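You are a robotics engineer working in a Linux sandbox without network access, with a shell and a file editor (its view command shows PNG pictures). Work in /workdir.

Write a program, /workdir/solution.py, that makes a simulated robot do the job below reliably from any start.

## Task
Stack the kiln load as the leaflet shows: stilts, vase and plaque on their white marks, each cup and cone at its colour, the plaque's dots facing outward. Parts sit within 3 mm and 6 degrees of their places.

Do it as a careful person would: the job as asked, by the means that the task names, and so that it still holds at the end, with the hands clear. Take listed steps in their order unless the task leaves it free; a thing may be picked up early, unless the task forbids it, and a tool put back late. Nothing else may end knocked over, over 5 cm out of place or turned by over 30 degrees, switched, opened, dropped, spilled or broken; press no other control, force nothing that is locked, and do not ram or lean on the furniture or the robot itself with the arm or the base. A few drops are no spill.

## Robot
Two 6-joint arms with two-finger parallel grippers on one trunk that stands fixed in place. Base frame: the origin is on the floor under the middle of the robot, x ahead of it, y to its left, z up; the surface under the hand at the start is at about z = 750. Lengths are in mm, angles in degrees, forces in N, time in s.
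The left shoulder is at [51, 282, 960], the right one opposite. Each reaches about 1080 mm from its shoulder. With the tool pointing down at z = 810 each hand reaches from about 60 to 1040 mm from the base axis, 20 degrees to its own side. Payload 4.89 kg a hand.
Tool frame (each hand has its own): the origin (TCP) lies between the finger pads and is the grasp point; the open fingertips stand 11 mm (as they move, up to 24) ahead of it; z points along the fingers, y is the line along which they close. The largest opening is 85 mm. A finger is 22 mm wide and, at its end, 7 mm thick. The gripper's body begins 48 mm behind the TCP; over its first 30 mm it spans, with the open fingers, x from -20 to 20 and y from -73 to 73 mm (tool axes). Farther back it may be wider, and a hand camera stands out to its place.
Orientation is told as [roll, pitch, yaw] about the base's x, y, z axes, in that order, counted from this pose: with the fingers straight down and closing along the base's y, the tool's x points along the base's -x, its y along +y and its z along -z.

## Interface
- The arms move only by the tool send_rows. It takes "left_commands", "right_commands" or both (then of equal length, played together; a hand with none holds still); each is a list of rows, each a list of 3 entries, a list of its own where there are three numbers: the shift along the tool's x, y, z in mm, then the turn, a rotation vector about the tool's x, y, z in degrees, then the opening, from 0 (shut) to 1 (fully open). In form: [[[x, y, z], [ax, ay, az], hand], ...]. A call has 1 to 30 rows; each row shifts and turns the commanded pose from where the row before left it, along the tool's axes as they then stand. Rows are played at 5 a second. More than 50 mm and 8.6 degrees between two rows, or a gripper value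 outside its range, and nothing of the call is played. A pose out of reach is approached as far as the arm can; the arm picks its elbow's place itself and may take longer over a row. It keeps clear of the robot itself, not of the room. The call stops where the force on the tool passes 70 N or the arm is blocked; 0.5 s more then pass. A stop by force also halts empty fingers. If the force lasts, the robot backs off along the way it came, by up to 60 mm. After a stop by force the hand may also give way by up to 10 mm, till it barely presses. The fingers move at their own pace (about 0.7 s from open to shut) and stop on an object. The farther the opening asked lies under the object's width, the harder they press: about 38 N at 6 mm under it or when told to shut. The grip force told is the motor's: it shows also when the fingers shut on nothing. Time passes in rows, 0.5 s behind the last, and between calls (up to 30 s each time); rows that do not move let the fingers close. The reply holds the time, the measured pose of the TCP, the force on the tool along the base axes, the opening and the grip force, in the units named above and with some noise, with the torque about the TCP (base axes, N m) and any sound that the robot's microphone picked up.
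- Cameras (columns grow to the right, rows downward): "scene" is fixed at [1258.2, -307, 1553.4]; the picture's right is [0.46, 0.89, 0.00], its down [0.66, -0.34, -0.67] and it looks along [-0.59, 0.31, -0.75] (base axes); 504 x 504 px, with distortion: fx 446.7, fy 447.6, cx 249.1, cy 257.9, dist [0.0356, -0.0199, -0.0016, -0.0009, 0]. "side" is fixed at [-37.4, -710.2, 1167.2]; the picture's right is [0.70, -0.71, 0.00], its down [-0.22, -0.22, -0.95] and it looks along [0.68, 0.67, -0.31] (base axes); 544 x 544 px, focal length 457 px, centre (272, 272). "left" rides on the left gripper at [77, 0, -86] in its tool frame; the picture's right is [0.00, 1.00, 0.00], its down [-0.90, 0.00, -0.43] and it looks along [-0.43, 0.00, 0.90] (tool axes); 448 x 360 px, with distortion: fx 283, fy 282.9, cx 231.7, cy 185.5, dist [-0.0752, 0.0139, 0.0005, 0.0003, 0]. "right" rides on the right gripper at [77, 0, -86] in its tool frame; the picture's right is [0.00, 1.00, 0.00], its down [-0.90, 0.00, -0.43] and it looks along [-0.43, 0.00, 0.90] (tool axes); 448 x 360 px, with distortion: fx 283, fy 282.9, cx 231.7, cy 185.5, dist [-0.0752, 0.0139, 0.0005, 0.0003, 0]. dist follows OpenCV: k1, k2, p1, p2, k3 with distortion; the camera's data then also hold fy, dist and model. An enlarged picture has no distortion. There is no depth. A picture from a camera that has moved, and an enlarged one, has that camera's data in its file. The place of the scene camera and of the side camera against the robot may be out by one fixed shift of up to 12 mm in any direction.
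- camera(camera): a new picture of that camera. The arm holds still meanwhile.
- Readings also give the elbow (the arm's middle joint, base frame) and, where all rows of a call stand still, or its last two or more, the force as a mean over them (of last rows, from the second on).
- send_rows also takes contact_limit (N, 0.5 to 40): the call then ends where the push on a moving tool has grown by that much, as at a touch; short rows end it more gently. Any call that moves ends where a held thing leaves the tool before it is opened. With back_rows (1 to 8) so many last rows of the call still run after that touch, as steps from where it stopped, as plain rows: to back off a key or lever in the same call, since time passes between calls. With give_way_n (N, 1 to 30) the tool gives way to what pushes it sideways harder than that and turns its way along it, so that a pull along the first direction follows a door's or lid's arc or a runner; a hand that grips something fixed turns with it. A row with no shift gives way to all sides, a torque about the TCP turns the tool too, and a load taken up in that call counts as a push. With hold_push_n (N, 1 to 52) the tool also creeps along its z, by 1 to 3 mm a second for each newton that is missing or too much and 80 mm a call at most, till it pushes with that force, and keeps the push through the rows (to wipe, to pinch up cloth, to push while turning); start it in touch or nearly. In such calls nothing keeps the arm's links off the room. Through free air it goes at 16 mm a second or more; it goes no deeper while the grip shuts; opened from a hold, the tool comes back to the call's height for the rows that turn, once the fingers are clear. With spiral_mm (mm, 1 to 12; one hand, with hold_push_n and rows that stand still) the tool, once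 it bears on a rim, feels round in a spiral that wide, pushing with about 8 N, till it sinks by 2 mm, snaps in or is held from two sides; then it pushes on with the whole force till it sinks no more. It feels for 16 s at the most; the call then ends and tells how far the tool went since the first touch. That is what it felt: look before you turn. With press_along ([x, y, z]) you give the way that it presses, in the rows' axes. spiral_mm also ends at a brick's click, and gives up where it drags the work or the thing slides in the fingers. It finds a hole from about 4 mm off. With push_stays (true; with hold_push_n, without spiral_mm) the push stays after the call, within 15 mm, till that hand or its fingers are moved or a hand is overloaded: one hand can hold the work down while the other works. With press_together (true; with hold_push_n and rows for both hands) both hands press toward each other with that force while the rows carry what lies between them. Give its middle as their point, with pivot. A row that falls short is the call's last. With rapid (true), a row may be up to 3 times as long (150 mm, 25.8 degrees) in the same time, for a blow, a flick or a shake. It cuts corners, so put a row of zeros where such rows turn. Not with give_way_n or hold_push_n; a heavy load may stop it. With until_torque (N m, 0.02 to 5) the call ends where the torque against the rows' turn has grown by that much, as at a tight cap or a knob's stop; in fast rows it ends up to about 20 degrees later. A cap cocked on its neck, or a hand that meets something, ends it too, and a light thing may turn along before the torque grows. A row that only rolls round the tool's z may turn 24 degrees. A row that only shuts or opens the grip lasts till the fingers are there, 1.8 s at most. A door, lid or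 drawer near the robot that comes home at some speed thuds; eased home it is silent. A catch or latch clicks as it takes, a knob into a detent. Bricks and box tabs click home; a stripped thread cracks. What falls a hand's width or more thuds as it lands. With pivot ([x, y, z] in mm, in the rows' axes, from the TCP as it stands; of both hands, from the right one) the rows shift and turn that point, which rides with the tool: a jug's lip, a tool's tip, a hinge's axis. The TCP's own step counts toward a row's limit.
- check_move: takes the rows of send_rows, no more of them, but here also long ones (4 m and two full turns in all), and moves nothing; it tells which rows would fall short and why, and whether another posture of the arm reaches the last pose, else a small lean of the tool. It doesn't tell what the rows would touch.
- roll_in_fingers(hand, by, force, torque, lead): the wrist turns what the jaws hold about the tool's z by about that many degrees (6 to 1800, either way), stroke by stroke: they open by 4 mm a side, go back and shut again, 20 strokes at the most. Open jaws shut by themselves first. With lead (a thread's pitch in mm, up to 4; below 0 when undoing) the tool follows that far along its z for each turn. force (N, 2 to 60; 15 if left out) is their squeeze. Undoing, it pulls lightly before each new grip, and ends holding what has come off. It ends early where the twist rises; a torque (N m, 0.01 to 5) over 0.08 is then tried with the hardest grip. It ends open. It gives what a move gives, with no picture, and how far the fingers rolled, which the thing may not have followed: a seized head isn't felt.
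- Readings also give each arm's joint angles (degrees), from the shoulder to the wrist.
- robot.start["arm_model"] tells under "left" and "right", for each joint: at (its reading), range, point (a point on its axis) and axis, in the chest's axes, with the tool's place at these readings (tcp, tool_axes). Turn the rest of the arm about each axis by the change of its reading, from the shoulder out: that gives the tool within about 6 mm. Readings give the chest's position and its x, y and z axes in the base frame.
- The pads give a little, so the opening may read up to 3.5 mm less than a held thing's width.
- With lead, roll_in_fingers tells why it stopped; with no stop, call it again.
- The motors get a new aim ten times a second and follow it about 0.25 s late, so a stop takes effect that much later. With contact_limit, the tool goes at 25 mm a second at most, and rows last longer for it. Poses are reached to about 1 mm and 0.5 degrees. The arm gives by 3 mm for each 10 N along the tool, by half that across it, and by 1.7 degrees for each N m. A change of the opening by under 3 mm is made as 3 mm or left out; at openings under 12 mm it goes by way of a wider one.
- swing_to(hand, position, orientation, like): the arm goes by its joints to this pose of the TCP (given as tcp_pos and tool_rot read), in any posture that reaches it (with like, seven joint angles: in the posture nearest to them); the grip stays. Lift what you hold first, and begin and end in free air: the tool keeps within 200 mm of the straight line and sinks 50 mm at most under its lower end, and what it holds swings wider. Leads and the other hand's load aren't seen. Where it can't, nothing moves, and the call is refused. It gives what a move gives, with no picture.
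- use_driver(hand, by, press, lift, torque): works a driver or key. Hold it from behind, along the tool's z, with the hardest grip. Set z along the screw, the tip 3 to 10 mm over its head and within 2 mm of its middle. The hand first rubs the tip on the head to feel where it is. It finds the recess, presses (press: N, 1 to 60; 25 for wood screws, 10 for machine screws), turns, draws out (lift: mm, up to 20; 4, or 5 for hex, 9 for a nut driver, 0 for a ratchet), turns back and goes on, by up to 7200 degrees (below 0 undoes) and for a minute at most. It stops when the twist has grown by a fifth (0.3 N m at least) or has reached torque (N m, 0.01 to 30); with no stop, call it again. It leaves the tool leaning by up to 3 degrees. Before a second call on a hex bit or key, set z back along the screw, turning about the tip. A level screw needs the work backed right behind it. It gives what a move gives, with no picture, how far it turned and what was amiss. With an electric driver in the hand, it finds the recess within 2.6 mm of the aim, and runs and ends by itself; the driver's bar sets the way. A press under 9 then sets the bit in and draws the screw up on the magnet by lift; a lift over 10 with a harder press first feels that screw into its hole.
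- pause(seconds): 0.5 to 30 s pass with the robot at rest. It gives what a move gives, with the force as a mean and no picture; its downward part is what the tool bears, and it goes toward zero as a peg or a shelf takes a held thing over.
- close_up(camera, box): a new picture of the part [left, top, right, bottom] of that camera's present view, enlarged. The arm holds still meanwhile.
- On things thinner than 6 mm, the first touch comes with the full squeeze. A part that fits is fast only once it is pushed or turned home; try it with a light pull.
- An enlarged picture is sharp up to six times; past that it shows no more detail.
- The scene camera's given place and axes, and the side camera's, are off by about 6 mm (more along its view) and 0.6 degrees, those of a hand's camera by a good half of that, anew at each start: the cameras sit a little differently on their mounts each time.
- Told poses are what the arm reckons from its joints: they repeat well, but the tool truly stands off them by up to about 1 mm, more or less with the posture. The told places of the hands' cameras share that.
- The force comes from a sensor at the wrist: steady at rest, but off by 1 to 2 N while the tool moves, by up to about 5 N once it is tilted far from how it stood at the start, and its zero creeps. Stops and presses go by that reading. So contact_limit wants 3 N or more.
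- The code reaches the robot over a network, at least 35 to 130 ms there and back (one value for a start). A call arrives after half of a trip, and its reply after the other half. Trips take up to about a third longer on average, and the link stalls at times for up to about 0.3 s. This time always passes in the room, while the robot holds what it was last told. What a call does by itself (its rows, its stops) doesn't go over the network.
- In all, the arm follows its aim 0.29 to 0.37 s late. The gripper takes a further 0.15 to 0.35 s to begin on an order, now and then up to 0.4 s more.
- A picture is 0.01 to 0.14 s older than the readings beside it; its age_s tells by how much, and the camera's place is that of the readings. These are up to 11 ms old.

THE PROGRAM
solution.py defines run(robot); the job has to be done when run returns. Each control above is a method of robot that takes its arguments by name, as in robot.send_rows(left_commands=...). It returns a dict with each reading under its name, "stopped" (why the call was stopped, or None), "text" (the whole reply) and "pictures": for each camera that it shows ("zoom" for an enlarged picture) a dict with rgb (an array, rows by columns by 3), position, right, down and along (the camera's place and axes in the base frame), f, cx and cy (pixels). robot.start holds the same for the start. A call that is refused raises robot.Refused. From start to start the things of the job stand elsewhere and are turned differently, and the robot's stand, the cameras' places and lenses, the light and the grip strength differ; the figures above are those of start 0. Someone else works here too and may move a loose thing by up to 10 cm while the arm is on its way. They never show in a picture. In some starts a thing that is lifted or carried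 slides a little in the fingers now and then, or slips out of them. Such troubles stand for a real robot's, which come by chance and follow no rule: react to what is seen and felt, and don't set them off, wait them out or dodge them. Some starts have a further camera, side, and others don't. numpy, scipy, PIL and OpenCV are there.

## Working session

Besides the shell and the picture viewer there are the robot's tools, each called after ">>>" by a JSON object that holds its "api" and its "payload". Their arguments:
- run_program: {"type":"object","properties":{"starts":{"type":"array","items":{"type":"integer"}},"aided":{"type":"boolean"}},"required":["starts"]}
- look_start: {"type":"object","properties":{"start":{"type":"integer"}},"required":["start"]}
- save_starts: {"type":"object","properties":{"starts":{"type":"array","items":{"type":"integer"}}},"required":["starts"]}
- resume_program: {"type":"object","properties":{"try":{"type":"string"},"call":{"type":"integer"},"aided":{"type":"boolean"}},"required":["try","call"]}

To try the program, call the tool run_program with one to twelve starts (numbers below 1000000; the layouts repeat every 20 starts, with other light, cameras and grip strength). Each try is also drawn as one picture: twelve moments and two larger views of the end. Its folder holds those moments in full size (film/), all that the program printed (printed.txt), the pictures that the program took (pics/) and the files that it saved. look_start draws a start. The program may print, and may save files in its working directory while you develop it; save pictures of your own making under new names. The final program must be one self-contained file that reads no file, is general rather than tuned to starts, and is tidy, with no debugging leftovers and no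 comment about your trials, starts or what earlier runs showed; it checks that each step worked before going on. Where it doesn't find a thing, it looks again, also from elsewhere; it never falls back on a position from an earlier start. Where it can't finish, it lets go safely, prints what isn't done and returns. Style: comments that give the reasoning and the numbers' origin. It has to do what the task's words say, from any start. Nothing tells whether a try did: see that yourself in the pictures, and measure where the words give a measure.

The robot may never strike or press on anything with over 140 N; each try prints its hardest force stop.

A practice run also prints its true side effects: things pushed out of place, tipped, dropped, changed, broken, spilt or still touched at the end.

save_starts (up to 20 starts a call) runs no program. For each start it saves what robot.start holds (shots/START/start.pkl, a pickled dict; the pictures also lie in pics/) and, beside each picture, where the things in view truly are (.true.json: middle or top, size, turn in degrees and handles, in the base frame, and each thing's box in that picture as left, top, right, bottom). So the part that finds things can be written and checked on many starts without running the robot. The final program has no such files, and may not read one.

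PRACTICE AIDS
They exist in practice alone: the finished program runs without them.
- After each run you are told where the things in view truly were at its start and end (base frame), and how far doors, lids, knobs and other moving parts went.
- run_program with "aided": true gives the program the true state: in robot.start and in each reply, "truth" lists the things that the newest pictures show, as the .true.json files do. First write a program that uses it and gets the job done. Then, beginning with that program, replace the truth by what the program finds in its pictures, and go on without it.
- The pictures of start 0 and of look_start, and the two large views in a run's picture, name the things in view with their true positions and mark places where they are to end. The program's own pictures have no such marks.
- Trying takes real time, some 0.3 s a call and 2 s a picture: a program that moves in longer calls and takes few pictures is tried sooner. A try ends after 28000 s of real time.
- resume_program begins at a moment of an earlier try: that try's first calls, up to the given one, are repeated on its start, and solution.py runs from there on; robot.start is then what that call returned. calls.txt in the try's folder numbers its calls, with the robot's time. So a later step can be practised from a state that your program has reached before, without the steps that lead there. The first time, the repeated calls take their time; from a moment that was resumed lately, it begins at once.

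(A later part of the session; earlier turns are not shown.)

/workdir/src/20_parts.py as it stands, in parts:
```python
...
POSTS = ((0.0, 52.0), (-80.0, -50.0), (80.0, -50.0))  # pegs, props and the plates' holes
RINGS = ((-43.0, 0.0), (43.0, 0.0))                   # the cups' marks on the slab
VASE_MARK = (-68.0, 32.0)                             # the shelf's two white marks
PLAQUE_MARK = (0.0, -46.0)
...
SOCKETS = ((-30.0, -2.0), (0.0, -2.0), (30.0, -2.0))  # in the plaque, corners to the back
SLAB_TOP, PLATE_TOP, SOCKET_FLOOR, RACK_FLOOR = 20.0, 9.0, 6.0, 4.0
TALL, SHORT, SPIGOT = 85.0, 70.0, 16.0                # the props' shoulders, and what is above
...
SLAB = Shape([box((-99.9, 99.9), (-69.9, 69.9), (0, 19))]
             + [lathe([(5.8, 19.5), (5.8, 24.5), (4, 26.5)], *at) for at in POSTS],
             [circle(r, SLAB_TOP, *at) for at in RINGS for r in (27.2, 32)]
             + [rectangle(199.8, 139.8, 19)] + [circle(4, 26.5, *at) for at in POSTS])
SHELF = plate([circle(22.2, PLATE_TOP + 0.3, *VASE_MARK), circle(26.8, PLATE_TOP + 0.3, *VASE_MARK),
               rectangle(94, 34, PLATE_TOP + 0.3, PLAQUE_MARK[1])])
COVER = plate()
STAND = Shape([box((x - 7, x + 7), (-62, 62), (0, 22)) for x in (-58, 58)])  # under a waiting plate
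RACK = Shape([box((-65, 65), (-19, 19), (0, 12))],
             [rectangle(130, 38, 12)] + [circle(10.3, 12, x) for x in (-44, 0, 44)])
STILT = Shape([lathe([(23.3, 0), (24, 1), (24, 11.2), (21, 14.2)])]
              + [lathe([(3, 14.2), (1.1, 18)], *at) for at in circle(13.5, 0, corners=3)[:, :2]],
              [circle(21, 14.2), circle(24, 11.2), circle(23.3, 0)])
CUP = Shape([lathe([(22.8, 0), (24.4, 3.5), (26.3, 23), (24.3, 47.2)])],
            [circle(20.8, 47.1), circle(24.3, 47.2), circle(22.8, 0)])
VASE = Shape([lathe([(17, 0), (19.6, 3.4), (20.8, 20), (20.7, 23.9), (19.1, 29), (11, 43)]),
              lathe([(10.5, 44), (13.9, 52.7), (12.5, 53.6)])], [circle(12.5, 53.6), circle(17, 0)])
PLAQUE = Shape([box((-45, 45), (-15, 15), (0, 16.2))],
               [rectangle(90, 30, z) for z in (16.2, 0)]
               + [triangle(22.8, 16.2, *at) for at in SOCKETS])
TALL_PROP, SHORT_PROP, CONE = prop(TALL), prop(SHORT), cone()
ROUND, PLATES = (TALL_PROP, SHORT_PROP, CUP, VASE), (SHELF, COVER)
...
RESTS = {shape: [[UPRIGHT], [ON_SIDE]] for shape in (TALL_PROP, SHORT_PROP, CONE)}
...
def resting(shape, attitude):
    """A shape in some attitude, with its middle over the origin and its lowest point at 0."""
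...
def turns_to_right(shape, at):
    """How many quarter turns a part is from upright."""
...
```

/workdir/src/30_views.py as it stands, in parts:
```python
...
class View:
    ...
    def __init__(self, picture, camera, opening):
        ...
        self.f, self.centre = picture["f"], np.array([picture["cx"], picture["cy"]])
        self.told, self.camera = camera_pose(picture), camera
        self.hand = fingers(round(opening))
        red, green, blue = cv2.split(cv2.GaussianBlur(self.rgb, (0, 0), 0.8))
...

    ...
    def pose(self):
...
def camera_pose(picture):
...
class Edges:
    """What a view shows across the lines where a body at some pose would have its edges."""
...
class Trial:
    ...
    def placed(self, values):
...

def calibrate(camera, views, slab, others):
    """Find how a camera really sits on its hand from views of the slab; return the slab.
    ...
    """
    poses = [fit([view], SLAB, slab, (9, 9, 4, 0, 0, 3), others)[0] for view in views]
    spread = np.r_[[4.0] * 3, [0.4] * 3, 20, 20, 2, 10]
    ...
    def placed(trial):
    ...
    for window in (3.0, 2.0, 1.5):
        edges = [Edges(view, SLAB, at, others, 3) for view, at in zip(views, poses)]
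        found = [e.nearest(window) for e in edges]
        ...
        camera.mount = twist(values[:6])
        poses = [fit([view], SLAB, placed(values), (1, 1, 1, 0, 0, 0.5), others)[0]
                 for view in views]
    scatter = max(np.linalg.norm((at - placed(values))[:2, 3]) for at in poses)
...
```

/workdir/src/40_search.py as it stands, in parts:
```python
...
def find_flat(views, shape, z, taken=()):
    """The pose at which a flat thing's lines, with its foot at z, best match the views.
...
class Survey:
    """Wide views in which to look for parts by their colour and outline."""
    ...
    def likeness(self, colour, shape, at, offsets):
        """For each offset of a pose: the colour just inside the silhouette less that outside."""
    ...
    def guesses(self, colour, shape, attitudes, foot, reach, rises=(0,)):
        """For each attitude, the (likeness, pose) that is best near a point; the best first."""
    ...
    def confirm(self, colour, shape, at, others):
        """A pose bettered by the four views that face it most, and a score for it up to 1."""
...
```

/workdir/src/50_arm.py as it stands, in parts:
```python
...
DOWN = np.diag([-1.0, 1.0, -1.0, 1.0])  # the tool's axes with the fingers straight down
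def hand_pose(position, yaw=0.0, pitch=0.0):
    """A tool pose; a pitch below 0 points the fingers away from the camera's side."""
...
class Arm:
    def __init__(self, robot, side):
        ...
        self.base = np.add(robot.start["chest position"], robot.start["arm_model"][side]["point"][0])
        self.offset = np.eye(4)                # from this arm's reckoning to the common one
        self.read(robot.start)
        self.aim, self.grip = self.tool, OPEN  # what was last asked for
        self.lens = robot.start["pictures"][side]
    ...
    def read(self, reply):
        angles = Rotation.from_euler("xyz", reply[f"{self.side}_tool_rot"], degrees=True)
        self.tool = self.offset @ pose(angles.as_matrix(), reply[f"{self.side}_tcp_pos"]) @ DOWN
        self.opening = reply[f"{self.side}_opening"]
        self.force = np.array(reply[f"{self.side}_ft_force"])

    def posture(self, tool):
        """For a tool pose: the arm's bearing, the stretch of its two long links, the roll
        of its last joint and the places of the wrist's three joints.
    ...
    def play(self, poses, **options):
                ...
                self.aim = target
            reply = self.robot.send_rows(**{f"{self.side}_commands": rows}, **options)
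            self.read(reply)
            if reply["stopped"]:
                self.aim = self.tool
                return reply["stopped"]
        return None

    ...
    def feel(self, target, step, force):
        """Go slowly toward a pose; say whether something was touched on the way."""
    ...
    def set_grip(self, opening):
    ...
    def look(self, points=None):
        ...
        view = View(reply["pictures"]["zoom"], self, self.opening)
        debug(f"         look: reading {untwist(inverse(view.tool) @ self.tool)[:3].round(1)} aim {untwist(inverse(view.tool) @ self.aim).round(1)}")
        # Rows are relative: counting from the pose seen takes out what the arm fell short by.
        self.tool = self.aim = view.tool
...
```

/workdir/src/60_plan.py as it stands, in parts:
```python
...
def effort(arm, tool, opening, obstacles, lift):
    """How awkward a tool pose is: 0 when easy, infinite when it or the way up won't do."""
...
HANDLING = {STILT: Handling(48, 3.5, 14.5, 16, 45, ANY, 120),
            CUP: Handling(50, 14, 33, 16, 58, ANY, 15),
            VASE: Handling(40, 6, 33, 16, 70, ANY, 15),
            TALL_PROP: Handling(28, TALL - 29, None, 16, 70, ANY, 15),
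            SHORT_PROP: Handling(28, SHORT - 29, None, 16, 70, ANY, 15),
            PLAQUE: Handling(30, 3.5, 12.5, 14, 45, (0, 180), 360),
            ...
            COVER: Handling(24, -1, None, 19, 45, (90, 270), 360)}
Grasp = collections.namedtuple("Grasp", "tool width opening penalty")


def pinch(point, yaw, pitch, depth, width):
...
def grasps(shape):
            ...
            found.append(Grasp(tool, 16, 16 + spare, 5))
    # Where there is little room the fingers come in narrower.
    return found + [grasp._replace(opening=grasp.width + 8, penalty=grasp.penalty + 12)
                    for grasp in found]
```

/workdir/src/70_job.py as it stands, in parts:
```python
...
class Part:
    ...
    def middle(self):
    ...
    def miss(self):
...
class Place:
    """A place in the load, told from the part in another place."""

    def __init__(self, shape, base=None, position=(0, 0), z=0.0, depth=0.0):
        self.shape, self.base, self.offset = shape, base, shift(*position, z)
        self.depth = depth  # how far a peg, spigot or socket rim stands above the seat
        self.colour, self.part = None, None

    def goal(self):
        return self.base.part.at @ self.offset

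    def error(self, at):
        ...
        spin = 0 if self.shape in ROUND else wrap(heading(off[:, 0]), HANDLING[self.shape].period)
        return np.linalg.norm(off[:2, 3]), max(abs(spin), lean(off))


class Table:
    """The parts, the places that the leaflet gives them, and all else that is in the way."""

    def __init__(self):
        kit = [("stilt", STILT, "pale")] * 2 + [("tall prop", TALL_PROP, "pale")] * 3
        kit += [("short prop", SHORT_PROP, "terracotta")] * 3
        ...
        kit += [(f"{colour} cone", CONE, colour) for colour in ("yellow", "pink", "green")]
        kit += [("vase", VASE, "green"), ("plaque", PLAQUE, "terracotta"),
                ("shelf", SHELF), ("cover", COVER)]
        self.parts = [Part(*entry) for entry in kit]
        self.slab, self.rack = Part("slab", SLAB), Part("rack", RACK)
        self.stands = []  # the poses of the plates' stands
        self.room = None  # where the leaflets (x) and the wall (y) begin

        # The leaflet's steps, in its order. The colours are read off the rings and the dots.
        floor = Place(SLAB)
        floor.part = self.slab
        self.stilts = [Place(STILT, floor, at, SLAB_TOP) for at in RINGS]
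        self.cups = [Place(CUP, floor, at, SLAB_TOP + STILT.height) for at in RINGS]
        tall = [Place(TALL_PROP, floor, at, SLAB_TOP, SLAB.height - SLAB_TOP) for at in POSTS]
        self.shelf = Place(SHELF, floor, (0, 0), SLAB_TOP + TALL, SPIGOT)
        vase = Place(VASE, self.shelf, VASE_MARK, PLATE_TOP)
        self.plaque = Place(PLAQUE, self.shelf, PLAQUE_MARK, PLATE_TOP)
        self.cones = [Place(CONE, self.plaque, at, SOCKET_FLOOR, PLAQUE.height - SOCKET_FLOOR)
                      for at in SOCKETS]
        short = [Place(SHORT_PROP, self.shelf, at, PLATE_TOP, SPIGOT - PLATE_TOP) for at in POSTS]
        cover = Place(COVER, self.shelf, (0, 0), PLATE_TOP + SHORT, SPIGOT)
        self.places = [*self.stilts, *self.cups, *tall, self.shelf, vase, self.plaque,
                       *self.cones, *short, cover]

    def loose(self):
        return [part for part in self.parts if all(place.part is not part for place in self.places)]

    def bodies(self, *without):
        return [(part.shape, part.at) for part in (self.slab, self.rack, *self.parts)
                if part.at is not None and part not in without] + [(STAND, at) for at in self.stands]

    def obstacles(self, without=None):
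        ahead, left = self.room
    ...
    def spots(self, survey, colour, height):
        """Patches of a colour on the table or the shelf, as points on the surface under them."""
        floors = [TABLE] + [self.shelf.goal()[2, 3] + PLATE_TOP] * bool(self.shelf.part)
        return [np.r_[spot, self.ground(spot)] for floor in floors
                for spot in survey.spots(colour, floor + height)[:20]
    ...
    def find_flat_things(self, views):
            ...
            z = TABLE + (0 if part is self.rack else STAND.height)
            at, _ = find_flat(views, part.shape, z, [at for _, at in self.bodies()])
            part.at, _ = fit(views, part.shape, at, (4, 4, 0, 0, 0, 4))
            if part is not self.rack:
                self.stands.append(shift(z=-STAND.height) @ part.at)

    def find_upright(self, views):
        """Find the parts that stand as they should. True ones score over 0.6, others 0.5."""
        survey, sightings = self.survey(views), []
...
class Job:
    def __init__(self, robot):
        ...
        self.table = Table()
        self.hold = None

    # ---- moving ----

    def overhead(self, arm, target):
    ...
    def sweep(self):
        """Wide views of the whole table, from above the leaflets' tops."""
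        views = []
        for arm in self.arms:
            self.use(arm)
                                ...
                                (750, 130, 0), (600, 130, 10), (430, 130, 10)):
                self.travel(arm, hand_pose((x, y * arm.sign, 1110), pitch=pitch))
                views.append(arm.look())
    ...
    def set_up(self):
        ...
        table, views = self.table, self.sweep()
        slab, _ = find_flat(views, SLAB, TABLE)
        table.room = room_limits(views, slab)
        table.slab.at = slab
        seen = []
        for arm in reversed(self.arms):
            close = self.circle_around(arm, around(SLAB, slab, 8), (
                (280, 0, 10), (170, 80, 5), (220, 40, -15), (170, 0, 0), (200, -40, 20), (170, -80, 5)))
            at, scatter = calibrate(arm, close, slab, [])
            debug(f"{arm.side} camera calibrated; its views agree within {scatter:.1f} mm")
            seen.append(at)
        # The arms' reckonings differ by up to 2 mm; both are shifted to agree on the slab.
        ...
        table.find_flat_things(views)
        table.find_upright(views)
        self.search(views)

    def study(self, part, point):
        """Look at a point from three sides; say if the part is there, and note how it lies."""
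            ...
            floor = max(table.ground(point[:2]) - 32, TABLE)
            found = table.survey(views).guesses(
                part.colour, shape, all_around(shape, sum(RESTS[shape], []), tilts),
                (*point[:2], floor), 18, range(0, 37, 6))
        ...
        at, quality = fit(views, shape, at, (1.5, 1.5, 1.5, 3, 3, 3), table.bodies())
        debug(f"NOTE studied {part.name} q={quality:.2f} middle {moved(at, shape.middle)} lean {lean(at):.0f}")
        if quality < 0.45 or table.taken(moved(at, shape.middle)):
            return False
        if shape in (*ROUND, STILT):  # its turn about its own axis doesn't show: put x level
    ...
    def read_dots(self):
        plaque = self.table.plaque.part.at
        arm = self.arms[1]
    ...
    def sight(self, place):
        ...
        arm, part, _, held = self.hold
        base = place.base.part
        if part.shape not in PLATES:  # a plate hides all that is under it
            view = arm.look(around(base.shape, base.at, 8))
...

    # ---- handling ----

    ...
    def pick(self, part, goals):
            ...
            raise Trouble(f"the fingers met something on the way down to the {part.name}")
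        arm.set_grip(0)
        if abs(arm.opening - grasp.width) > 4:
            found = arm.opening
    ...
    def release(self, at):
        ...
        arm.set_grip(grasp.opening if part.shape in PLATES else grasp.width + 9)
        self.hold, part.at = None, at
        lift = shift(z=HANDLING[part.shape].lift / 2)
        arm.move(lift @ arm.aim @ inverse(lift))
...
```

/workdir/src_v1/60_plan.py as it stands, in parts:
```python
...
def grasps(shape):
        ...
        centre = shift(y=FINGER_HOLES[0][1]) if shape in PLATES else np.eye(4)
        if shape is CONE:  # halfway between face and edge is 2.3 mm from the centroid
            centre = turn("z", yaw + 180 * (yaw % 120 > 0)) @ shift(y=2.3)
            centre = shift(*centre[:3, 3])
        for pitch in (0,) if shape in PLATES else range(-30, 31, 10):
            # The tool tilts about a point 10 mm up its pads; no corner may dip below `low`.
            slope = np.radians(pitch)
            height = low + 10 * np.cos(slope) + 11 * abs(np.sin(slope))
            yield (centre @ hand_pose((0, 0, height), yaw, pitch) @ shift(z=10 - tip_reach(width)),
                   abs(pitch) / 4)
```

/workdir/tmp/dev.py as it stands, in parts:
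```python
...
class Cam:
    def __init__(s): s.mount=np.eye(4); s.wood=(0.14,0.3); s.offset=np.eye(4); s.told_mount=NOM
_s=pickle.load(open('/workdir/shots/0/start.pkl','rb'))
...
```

View /workdir/tmp/o.png

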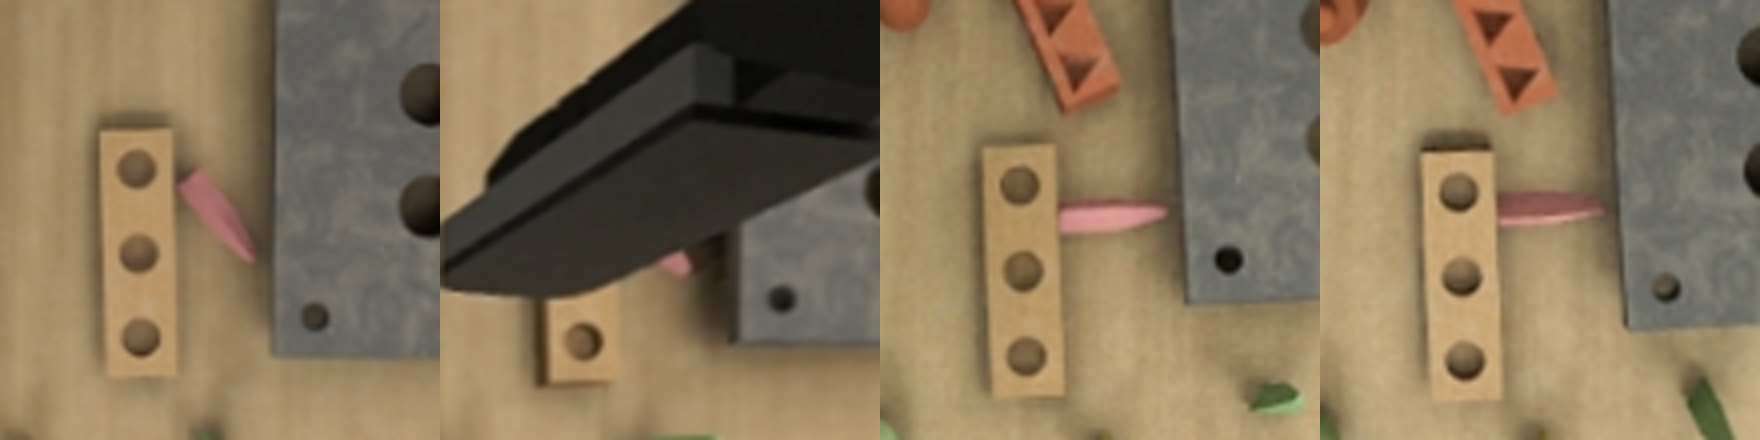

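```bash
cd /workdir && cp -r src src_v2 && python3 - <<'E'
p='src/60_plan.py'; s=open(p).read()
s=s.replace('''Grasp = collections.namedtuple("Grasp", "tool width opening penalty")
''','''Grasp = collections.namedtuple("Grasp", "tool width opening penalty grounded", defaults=[False])
''')
s=s.replace('''    # Where there is little room the fingers come in narrower.
''','''    if shape is CONE:
        # A cone that lies squirts out of a grip on its sloping faces. But 12 mm from its tip,
        # where it is 10.5 wide, its edges are off the table: a grounded pad's corner gets under.
        for slant, sign in itertools.product((45, 35, 55, 0, -15, -30, -45), (1, -1)):
            rise, run = 11 * np.sin(np.radians(abs(slant))), 11 * np.cos(np.radians(slant))
            point = 0, rise - 2.2, 41.5 - (run if slant > 0 else -run)
            found.append(Grasp(pinch(point, 90 * sign, sign * (slant - 90), 0, 16), 10.5, 26,
                               abs(slant - 45) / 10, grounded=True))
    # Where there is little room the fingers come in narrower.
''')
open(p,'w').write(s)

p='src/50_arm.py'; s=open(p).read()
s=s.replace('''        self.offset = np.eye(4)                # from this arm's reckoning to the common one
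''','''        self.offset = np.eye(4)                # from this arm's reckoning to the common one
        self.bias = np.zeros(3)                # from its readings to its camera's reckoning
''')
s=s.replace('''        self.tool = self.offset @ pose(angles.as_matrix(), reply[f"{self.side}_tcp_pos"]) @ DOWN
''','''        self.reading = pose(angles.as_matrix(), reply[f"{self.side}_tcp_pos"]) @ DOWN
        self.tool = self.offset @ shift(*self.bias) @ self.reading
''')
s=s.replace('''    def posture(self, tool):
''','''    def align(self, views):
        """Part what lies between readings and camera into the mount and a fixed shift.

        The shift, of about 1 mm, keeps its direction in the room while the hand turns.
        """
        rows = [np.c_[view.reading[:3, :3], np.eye(3)] for view in views]
        gaps = [(view.told - view.reading)[:3, 3] for view in views]
        solution = np.linalg.lstsq(np.vstack(rows + [0.2 * np.eye(6)[3:]]),
                                   np.concatenate(gaps + [np.zeros(3)]), rcond=None)[0]
        self.told_mount[:3, 3], self.bias = solution[:3], solution[3:]
        debug(f"   aligned {solution.round(1)}")

    def posture(self, tool):
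''')
open(p,'w').write(s)
p='src/30_views.py'; s=open(p).read()
s=s.replace('''        self.told, self.camera = camera_pose(picture), camera
''','''        self.told, self.camera, self.reading = camera_pose(picture), camera, camera.reading
''')
open(p,'w').write(s)
p='tmp/dev.py'; s=open(p).read()
s=s.replace("s.told_mount=NOM","s.told_mount=NOM; s.reading=None")
open(p,'w').write(s)
E
python3 - <<'E'
import sys
sys.path.insert(0,'/workdir/tmp')
from dev import *
for g in grasps(CONE):
    if g.grounded and g.opening==26:
        t=g.tool; tips=moved(t,[[11,0,24.2],[-11,0,24.2]])
        print('z axis',t[:3,2].round(2),'y',t[:3,1].round(2),'corners',tips.round(1).tolist())
E
```

```text
z axis [ 0.    0.71 -0.71] y [-1.  0.  0.] corners [[-0.0, -2.2, 25.9], [0.0, 13.4, 41.5]]
z axis [-0.    0.71 -0.71] y [1. 0. 0.] corners [[-0.0, 13.4, 41.5], [0.0, -2.2, 25.9]]
z axis [ 0.    0.82 -0.57] y [-1.  0.  0.] corners [[-0.0, -2.2, 23.5], [0.0, 10.4, 41.5]]
z axis [-0.    0.82 -0.57] y [1. 0. 0.] corners [[-0.0, 10.4, 41.5], [0.0, -2.2, 23.5]]
z axis [ 0.    0.57 -0.82] y [-1.  0.  0.] corners [[-0.0, -2.2, 28.9], [0.0, 15.8, 41.5]]
z axis [-0.    0.57 -0.82] y [1. 0. 0.] corners [[-0.0, 15.8, 41.5], [0.0, -2.2, 28.9]]
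z axis [ 0.  1. -0.] y [-1.  0.  0.] corners [[0.0, -2.2, 41.5], [0.0, -2.2, 63.5]]
z axis [-0.  1. -0.] y [1. 0. 0.] corners [[-0.0, -2.2, 63.5], [-0.0, -2.2, 41.5]]
z axis [0.   0.97 0.26] y [-1.  0.  0.] corners [[0.0, 3.5, 41.5], [-0.0, -2.2, 62.8]]
z axis [-0.    0.97  0.26] y [1. 0. 0.] corners [[0.0, -2.2, 62.8], [-0.0, 3.5, 41.5]]
z axis [0.   0.87 0.5 ] y [-1.  0.  0.] corners [[0.0, 8.8, 41.5], [-0.0, -2.2, 60.6]]
z axis [-0.    0.87  0.5 ] y [1. 0. 0.] corners [[0.0, -2.2, 60.6], [-0.0, 8.8, 41.5]]
z axis [0.   0.71 0.71] y [-1.  0.  0.] corners [[0.0, 13.4, 41.5], [-0.0, -2.2, 57.1]]
z axis [-0.    0.71  0.71] y [1. 0. 0.] corners [[0.0, -2.2, 57.1], [-0.0, 13.4, 41.5]]
```

```bash
cd /workdir && sed -i 's/sign \* (slant - 90)/sign * (90 - slant)/' src/60_plan.py && python3 - <<'E'
import sys
sys.path.insert(0,'/workdir/tmp')
from dev import *
for g in grasps(CONE)[::2]:
    if g.grounded and g.opening==26:
        t=g.tool; tips=moved(t,[[11,0,24.2],[-11,0,24.2]])
        print('z axis',t[:3,2].round(2),'y',t[:3,1].round(2),'corners',tips.round(1).tolist())
E
cat > /tmp/newjob.py <<'E'
p='/workdir/src/70_job.py'; s=open(p).read()

# ---- places refer to parts ----
s=s.replace('''    """A place in the load, told from the part in another place."""

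    def __init__(self, shape, base=None, position=(0, 0), z=0.0, depth=0.0):
        self.shape, self.base, self.offset = shape, base, shift(*position, z)
        self.depth = depth  # how far a peg, spigot or socket rim stands above the seat
        self.colour, self.part = None, None

    def goal(self):
        return self.base.part.at @ self.offset
''','''    """A place in the load, told from the slab, the shelf or the plaque."""

    def __init__(self, shape, base, position, z, depth=0.0):
        self.shape, self.base, self.offset = shape, base, shift(*position, z)
        self.depth = depth  # how far a peg, spigot or socket rim stands above the seat
        self.colour, self.part = None, None
        self.fillings = 0

    def goal(self):
        return self.base.at @ self.offset
''')
a=s.index("        kit += [(\"vase\", VASE"); b=s.index("    def loose(self):")
s=s[:a]+'''        self.slab, self.rack = Part("slab", SLAB), Part("rack", RACK)
        self.shelf, self.plaque = Part("shelf", SHELF), Part("plaque", PLAQUE, "terracotta")
        self.parts = [Part(*entry) for entry in kit]
        self.parts += [Part("vase", VASE, "green"), self.plaque, self.shelf, Part("cover", COVER)]
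        self.stands = []  # the poses of the plates' stands
        self.room = None  # where the leaflets (x) and the wall (y) begin

        # The leaflet's steps, in its order. The colours are read off the rings and the dots.
        slab, shelf = self.slab, self.shelf
        self.cups = [Place(CUP, slab, at, SLAB_TOP + STILT.height) for at in RINGS]
        self.cones = [Place(CONE, self.plaque, at, SOCKET_FLOOR, PLAQUE.height - SOCKET_FLOOR)
                      for at in SOCKETS]
        self.steps = [
            [Place(STILT, slab, at, SLAB_TOP) for at in RINGS],
            self.cups,
            [Place(TALL_PROP, slab, at, SLAB_TOP, SLAB.height - SLAB_TOP) for at in POSTS],
            [Place(SHELF, slab, (0, 0), SLAB_TOP + TALL, SPIGOT)],
            [Place(VASE, shelf, VASE_MARK, PLATE_TOP), Place(PLAQUE, shelf, PLAQUE_MARK, PLATE_TOP)],
            self.cones,
            [Place(SHORT_PROP, shelf, at, PLATE_TOP, SPIGOT - PLATE_TOP) for at in POSTS],
            [Place(COVER, shelf, (0, 0), PLATE_TOP + SHORT, SPIGOT)]]
        self.places = sum(self.steps, [])

    def floor(self):
        """The slab, or the shelf once that is on: what the load is being built on."""
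        return self.slab if self.shelf in self.loose() else self.shelf

'''+s[b:]
s=s.replace('''        floors = [TABLE] + [self.shelf.goal()[2, 3] + PLATE_TOP] * bool(self.shelf.part)
''','''        floors = [TABLE] + [TABLE + SLAB_TOP + TALL + PLATE_TOP] * (self.floor() is self.shelf)
''')
s=s.replace("plaque = self.table.plaque.part.at","plaque = self.table.plaque.at")
s=s.replace("        base = place.base.part\n","        base = place.base\n")
open(p,'w').write(s)
E
python3 /tmp/newjob.py; grep -n "def \|^class " src/70_job.py
```

```text
z axis [-0.   -0.71 -0.71] y [-1.  0.  0.] corners [[-0.0, -2.2, 41.5], [0.0, 13.3, 25.9]]
z axis [-0.   -0.82 -0.57] y [-1.  0.  0.] corners [[-0.0, -2.2, 41.5], [0.0, 10.4, 23.5]]
z axis [-0.   -0.57 -0.82] y [-1.  0.  0.] corners [[-0.0, -2.2, 41.5], [0.0, 15.8, 28.9]]
z axis [-0. -1. -0.] y [-1.  0.  0.] corners [[-0.0, -2.2, 63.5], [-0.0, -2.2, 41.5]]
z axis [-0.   -0.97  0.26] y [-1.  0.  0.] corners [[0.0, 3.5, 62.8], [-0.0, -2.2, 41.5]]
z axis [-0.   -0.87  0.5 ] y [-1.  0.  0.] corners [[0.0, 8.8, 60.6], [-0.0, -2.2, 41.5]]
z axis [-0.   -0.71  0.71] y [-1.  0.  0.] corners [[0.0, 13.3, 57.1], [-0.0, -2.2, 41.5]]
6:class Part:
9:    def __init__(self, name, shape, colour=None):
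14:    def middle(self):
17:    def miss(self):
22:class Place:
25:    def __init__(self, shape, base, position, z, depth=0.0):
31:    def goal(self):
34:    def error(self, at):
41:class Table:
44:    def __init__(self):
72:    def floor(self):
76:    def loose(self):
79:    def bodies(self, *without):
83:    def obstacles(self, without=None):
90:    def ground(self, spot):
100:    def free_spots(self, part):
114:    def survey(self, views):
127:    def spots(self, survey, colour, height):
135:    def find_flat_things(self, views):
144:    def find_upright(self, views):
158:    def taken(self, point):
163:    def leads(self, part, views):
186:def around(shape, at, margin):
191:class Job:
192:    def __init__(self, robot):
199:    def overhead(self, arm, target):
215:    def travel(self, arm, target):
218:    def park(self, arm):
223:    def use(self, arm):
231:    def sweep(self):
244:    def circle_around(self, arm, points, stations):
259:    def set_up(self):
286:    def study(self, part, point):
317:    def search(self, views):
328:    def read_dots(self):
339:    def measure(self, arm, part):
359:    def look_in_hand(self):
386:    def sight(self, place):
400:    def inspect(self):
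427:    def plan(self, part, goals):
453:    def pick(self, part, goals):
457:        def above(share):  # half up and half back along the fingers keeps the part in view
494:    def lower(self, goal, place=None):
518:    def release(self, at):
531:    def set_aside(self, part):
543:    def fill(self, place):
567:    def recover(self):
595:    def run(self):
618:def run(robot):
```

```bash
cd /workdir && cat > /tmp/newjob2.py <<'E'
p='/workdir/src/70_job.py'; s=open(p).read()
def between(a,b,new):
    global s
    i=s.index(a); j=s.index(b,i) if b else len(s); s=s[:i]+new+s[j:]
def rep(a,b):
    global s
    assert a in s,a
    s=s.replace(a,b)

rep('''        self.hold = None

    # ---- moving ----''','''        self.hold = None
        self.sweep_yaws = itertools.cycle((0, 30, -30))

    # ---- moving ----''')
rep('''        """Wide views of the whole table, from above the leaflets' tops."""
        views = []
''','''        """Wide views of the whole table from above the leaflets, from a new side each time."""
        views, yaw = [], next(self.sweep_yaws)
''')
rep("hand_pose((x, y * arm.sign, 1110), pitch=pitch)","hand_pose((x, y * arm.sign, 1110), yaw, pitch)")
rep('''            at, _ = find_flat(views, part.shape, z, [at for _, at in self.bodies()])
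            part.at, _ = fit(views, part.shape, at, (4, 4, 0, 0, 0, 4))
            if part is not self.rack:
                self.stands.append(shift(z=-STAND.height) @ part.at)
''','''            at, _ = find_flat(views, part.shape, z, [at for _, at in self.bodies()])
            at, quality = fit(views, part.shape, at, (4, 4, 0, 0, 0, 4))
            debug(f"found {part.name} {quality:.2f} at {at[:3, 3].round()}")
            if quality > 0.25:
                part.at = at
                self.stands += [shift(z=-STAND.height) @ at] * (part is not self.rack)
''')
rep('''        slab, _ = find_flat(views, SLAB, TABLE)
        table.room''','''        slab, score = find_flat(views, SLAB, TABLE)
        debug(f"found slab {score:.2f}")
        if score < 0.15:
            raise Trouble("the slab was not found")
        table.room''')
rep('''        table.slab.at = slab
        seen = []
''','''        table.slab.at, seen = slab, []
''')
rep('''            at, scatter = calibrate(arm, close, slab, [])
            debug(f"{arm.side} camera calibrated; its views agree within {scatter:.1f} mm")
''','''            arm.align(close)
            at, scatter = calibrate(arm, close, slab)
            debug(f"{arm.side} camera calibrated; its views agree within {scatter:.1f} mm")
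            if scatter > 2.5:
                raise Trouble(f"the {arm.side} camera's views of the slab disagree")
''')
rep('''        table.find_upright(views)
        self.search(views)
''','''        table.find_upright(views)
        self.ready = True
        self.search(views)
''')
rep('''        self.hold = None
        self.sweep''','''        self.hold, self.ready = None, False
        self.sweep''')
rep('''            found = table.survey(views).guesses(
''','''            survey = table.survey(views)
            found = survey.guesses(
''')
rep('''        debug(f"NOTE studied {part.name} q={quality:.2f} middle {moved(at, shape.middle)} lean {lean(at):.0f}")
        if quality < 0.45 or table.taken(moved(at, shape.middle)):
''','''        likeness = survey.likeness(part.colour, shape, at, np.zeros((1, 3)))[0] if part.colour else 1
        debug(f"NOTE studied {part.name} q={quality:.2f} like {likeness:.2f} middle {moved(at, shape.middle)} lean {lean(at):.0f}")
        if quality < 0.45 or likeness < 0.1 or table.taken(moved(at, shape.middle)):
''')
between("    def inspect(self):","    # ---- handling ----",'''    def inspect(self):
        """Check from three sides the placed parts that lie open; what is off counts as loose."""
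        table = self.table
        floor, places = table.floor(), []
        for place in table.places:
            if place.part and place.shape in PLATES:  # it hides all that came before it
                places.clear()
            if place.part and place.shape is CUP:     # and a cup hides its stilt
                places.remove(table.steps[0][table.cups.index(place)])
            if place.part and place.shape is not COVER:
                places.append(place)
        if not places:
            return
        views = self.circle_around(self.arms[1], moved(floor.at, box((-108, 108), (-78, 78), (0, 100))),
                                   ((200, 0, -10), (200, 70, 0), (200, -70, 0)))
        for place in places:
            part = place.part
            at, quality = fit(views, part.shape, part.at, (4, 4, 0, 0, 0, 0 if part.shape in ROUND else 5),
                              table.bodies(part))
            if part.shape in PLATES:
                debug(f"   inspected {part.name} q={quality:.2f} moved {(at - part.at)[:2, 3]}")
                part.at = at if quality > 0.4 else part.at
            elif quality < 0.4 or place.base.at is None:
                debug(f"NOTE   inspected {part.name} q={quality:.2f}")
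                part.miss()
                place.part = None
            else:
                debug(f"   inspected {part.name} q={quality:.2f} off %.1f spin %.1f" % place.error(at), (at - place.goal())[:2, 3])
                part.at = at
                place.part = part if place.accepts(at) else None

''')
rep('''        return np.linalg.norm(off[:2, 3]), max(abs(spin), lean(off))
''','''        return np.linalg.norm(off[:2, 3]), max(abs(spin), lean(off))

    def accepts(self, at):
        """The task allows 3 mm and 6 degrees; first tries leave room for errors of sight."""
        share = min(0.6 + 0.1 * self.fillings, 0.95)
        off, spin = self.error(at)
        return off < 3 * share and spin < 6 * share
''')
rep('''        arm.set_grip(0)
        if abs(''','''        if grasp.grounded:
            arm.feel(shift(z=-6) @ arm.aim, 1, 4)
        arm.set_grip(0)
        if abs(''')
rep('''        self.hold, part.at = None, at
''','''        for place in self.table.places:  # cones ride along in the plaque
            if place.part and place.base is part:
                place.part.at = at @ inverse(part.at) @ place.part.at
        self.hold, part.at = None, at
''')
between("    def set_aside(self, part):",None,'''    def set_aside(self, part):
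        """Put a part on a free spot, a quarter turn nearer to upright if the hand has room."""
        turns, spots = turns_to_right(part.shape, part.at), self.table.free_spots(part)
        for rests in RESTS[part.shape][max(turns - 1, 0):turns + 1]:
            # A part that lies is left with its top toward the robot, whence the hand comes next.
            attitudes = [turn("z", yaw) @ rest for rest in rests for yaw in range(0, 360, 30)]
            goal = self.pick(part, [spot @ resting(part.shape, attitude) for spot in spots
                                    for attitude in attitudes if attitude[0, 2] < 0.1])
            if goal is not None:
                debug(f"NOTE sets aside {part.name} to {goal[:3, 3]} lean {lean(goal):.0f}")
                self.lower(goal)
                return True
        return False

    def make_way(self, part, place):
        """Clear the load of a stray part, or else move the wanted part or a neighbour of it."""
        table = self.table
        others = [other for other in table.loose() if other is not part and other.at is not None
                  and other.shape not in PLATES]
        others.sort(key=lambda other: np.linalg.norm(other.middle() - part.middle()))
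        strays = [other for other in others
                  if np.linalg.norm((other.middle() - place.goal()[:3, 3])[:2]) < 80
                  and table.ground(other.middle()[:2]) > TABLE + RACK_FLOOR]
        neighbours = [other for other in others if np.linalg.norm(other.middle() - part.middle()) < 130]
        if not any(map(self.set_aside, strays + [part] * (part.shape not in PLATES) + neighbours)):
            raise Trouble(f"no hand has room to take the {part.name}")

    def fill(self, place):
        """Bring a fitting part to a place."""
        if place.shape is CONE and place.colour is None:
            self.read_dots()
        kind = [part for part in self.table.loose()
                if part.shape is place.shape and place.colour in (None, part.colour)]
        if all(part.at is None for part in kind):
            raise Trouble(f"the {kind[0].name} was not found")
        part = min((part for part in kind if part.at is not None),
                   key=lambda part: np.linalg.norm(part.middle() - place.goal()[:3, 3]))
        debug(part.name)
        if place.fillings >= 6:
            raise Trouble(f"the {part.name} does not stay in its place")
        goals = [place.goal() @ turn("z", yaw) for yaw in range(0, 360, HANDLING[part.shape].period)]
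        for _ in range(6):
            goal = None if turns_to_right(part.shape, part.at) else self.pick(part, goals)
            if goal is not None:
                break
            self.make_way(part, place)
        else:
            raise Trouble(f"no hand has room to take the {part.name} to its place")
        self.lower(goal, place)
        place.fillings += 1
        debug("   rests off %.1f spin %.1f" % place.error(part.at), (part.at - place.goal())[:2, 3])
        # A plate that is down on its props is located by their spigots.
        if part.shape in PLATES or place.accepts(part.at):
            place.part = part

    def stack(self):
        """Work through the leaflet; a step is done once it and all before it pass inspection."""
        due = []
        for step in self.table.steps:
            due += step
            while not all(place.part for place in due):
                self.fill(next(place for place in due if not place.part))
                if all(place.part for place in due):
                    self.inspect()

    # ---- when things go wrong ----

    def let_go(self):
        """Empty the hand: by touch alone, as it isn't known how the part lies in it."""
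        if not self.hold:
            return
        arm, part, grasp, held = self.hold
        if arm.opening > grasp.width - 6:
            attitude, obstacles = pose((arm.tool @ held)[:3, :3]), self.table.obstacles(part)
            goals = [spot @ resting(part.shape, turn("z", yaw) @ attitude)
                     for spot in self.table.free_spots(part) for yaw in range(0, 360, 30)]
            if part.shape in PLATES or not goals:  # back to where it came from
                goals = [part.at]
            tool = min((shift(z=30) @ goal @ inverse(held) for goal in goals),
                       key=lambda tool: effort(arm, tool, grasp.opening, obstacles, 60))
            self.travel(arm, shift(z=20) @ tool)
            arm.feel(shift(z=-35) @ tool, 3, 5)
        arm.set_grip(grasp.opening)
        part.at, self.hold = arm.tool @ held, None
        part.miss()
        part.near[0][2] = self.table.ground(part.near[0][:2]) + 10

    def recover(self):
        """Look over the table again: what else has moved, and where is what is missed?"""
        self.let_go()
        views = self.sweep()
        survey = Survey(views)
        for part in self.table.loose():
            if part.at is not None:
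                others = self.table.bodies(part)
                if part.colour:
                    at, score = survey.confirm(part.colour, part.shape, part.at, others)
                else:
                    at, score = fit(views, part.shape, part.at, (4, 4, 0, 0, 0, 3), others)
                debug(f"      confirm {part.name} {score:.2f}")
                if score < 0.5 or np.linalg.norm((at - part.at)[:3, 3]) > 5:
                    part.miss()
        self.inspect()
        self.search(views)

    def run(self):
        for _ in range(10):
            try:
                self.recover() if self.ready else self.set_up()
                self.stack()
                break
            except Trouble as trouble:
                print(f"TROUBLE Looking again, because {trouble}.")
        for finish in (self.let_go, *(functools.partial(self.park, arm) for arm in self.arms)):
            try:
                finish()
            except Trouble as trouble:
                print(f"While clearing away, {trouble}.")
        left = [part.name for part in self.table.loose()]
        print(f"Not in place: {', '.join(left)}." if left else "The load is stacked.")


def run(robot):
    Job(robot).run()
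''')
open(p,'w').write(s)
p='/workdir/src/30_views.py'; s=open(p).read()
rep("def calibrate(camera, views, slab, others):","def calibrate(camera, views, slab):")
rep("(9, 9, 4, 0, 0, 3), others)","(9, 9, 4, 0, 0, 3))")
rep("Edges(view, SLAB, at, others, 3)","Edges(view, SLAB, at, (), 3)")
rep('''        poses = [fit([view], SLAB, placed(values), (1, 1, 1, 0, 0, 0.5), others)[0]
                 for view in views]''','''        poses = [fit([view], SLAB, placed(values), (1, 1, 1, 0, 0, 0.5))[0] for view in views]''')
open(p,'w').write(s)
p='/workdir/src/50_arm.py'; s=open(p).read()
rep('''            reply = self.robot.send_rows(**{f"{self.side}_commands": rows}, **options)
''','''            try:
                reply = self.robot.send_rows(**{f"{self.side}_commands": rows}, **options)
            except self.robot.Refused as refusal:
                self.aim = self.tool
                raise Trouble(f"a move was refused: {refusal}") from refusal
''')
rep('''        debug(f"         look: reading {untwist(inverse(view.tool) @ self.tool)[:3].round(1)} aim {untwist(inverse(view.tool) @ self.aim).round(1)}")
''','')
open(p,'w').write(s)
E
python3 /tmp/newjob2.py && ./build.sh tmp/x_dev.py
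```

```text
1688 solution.py
```

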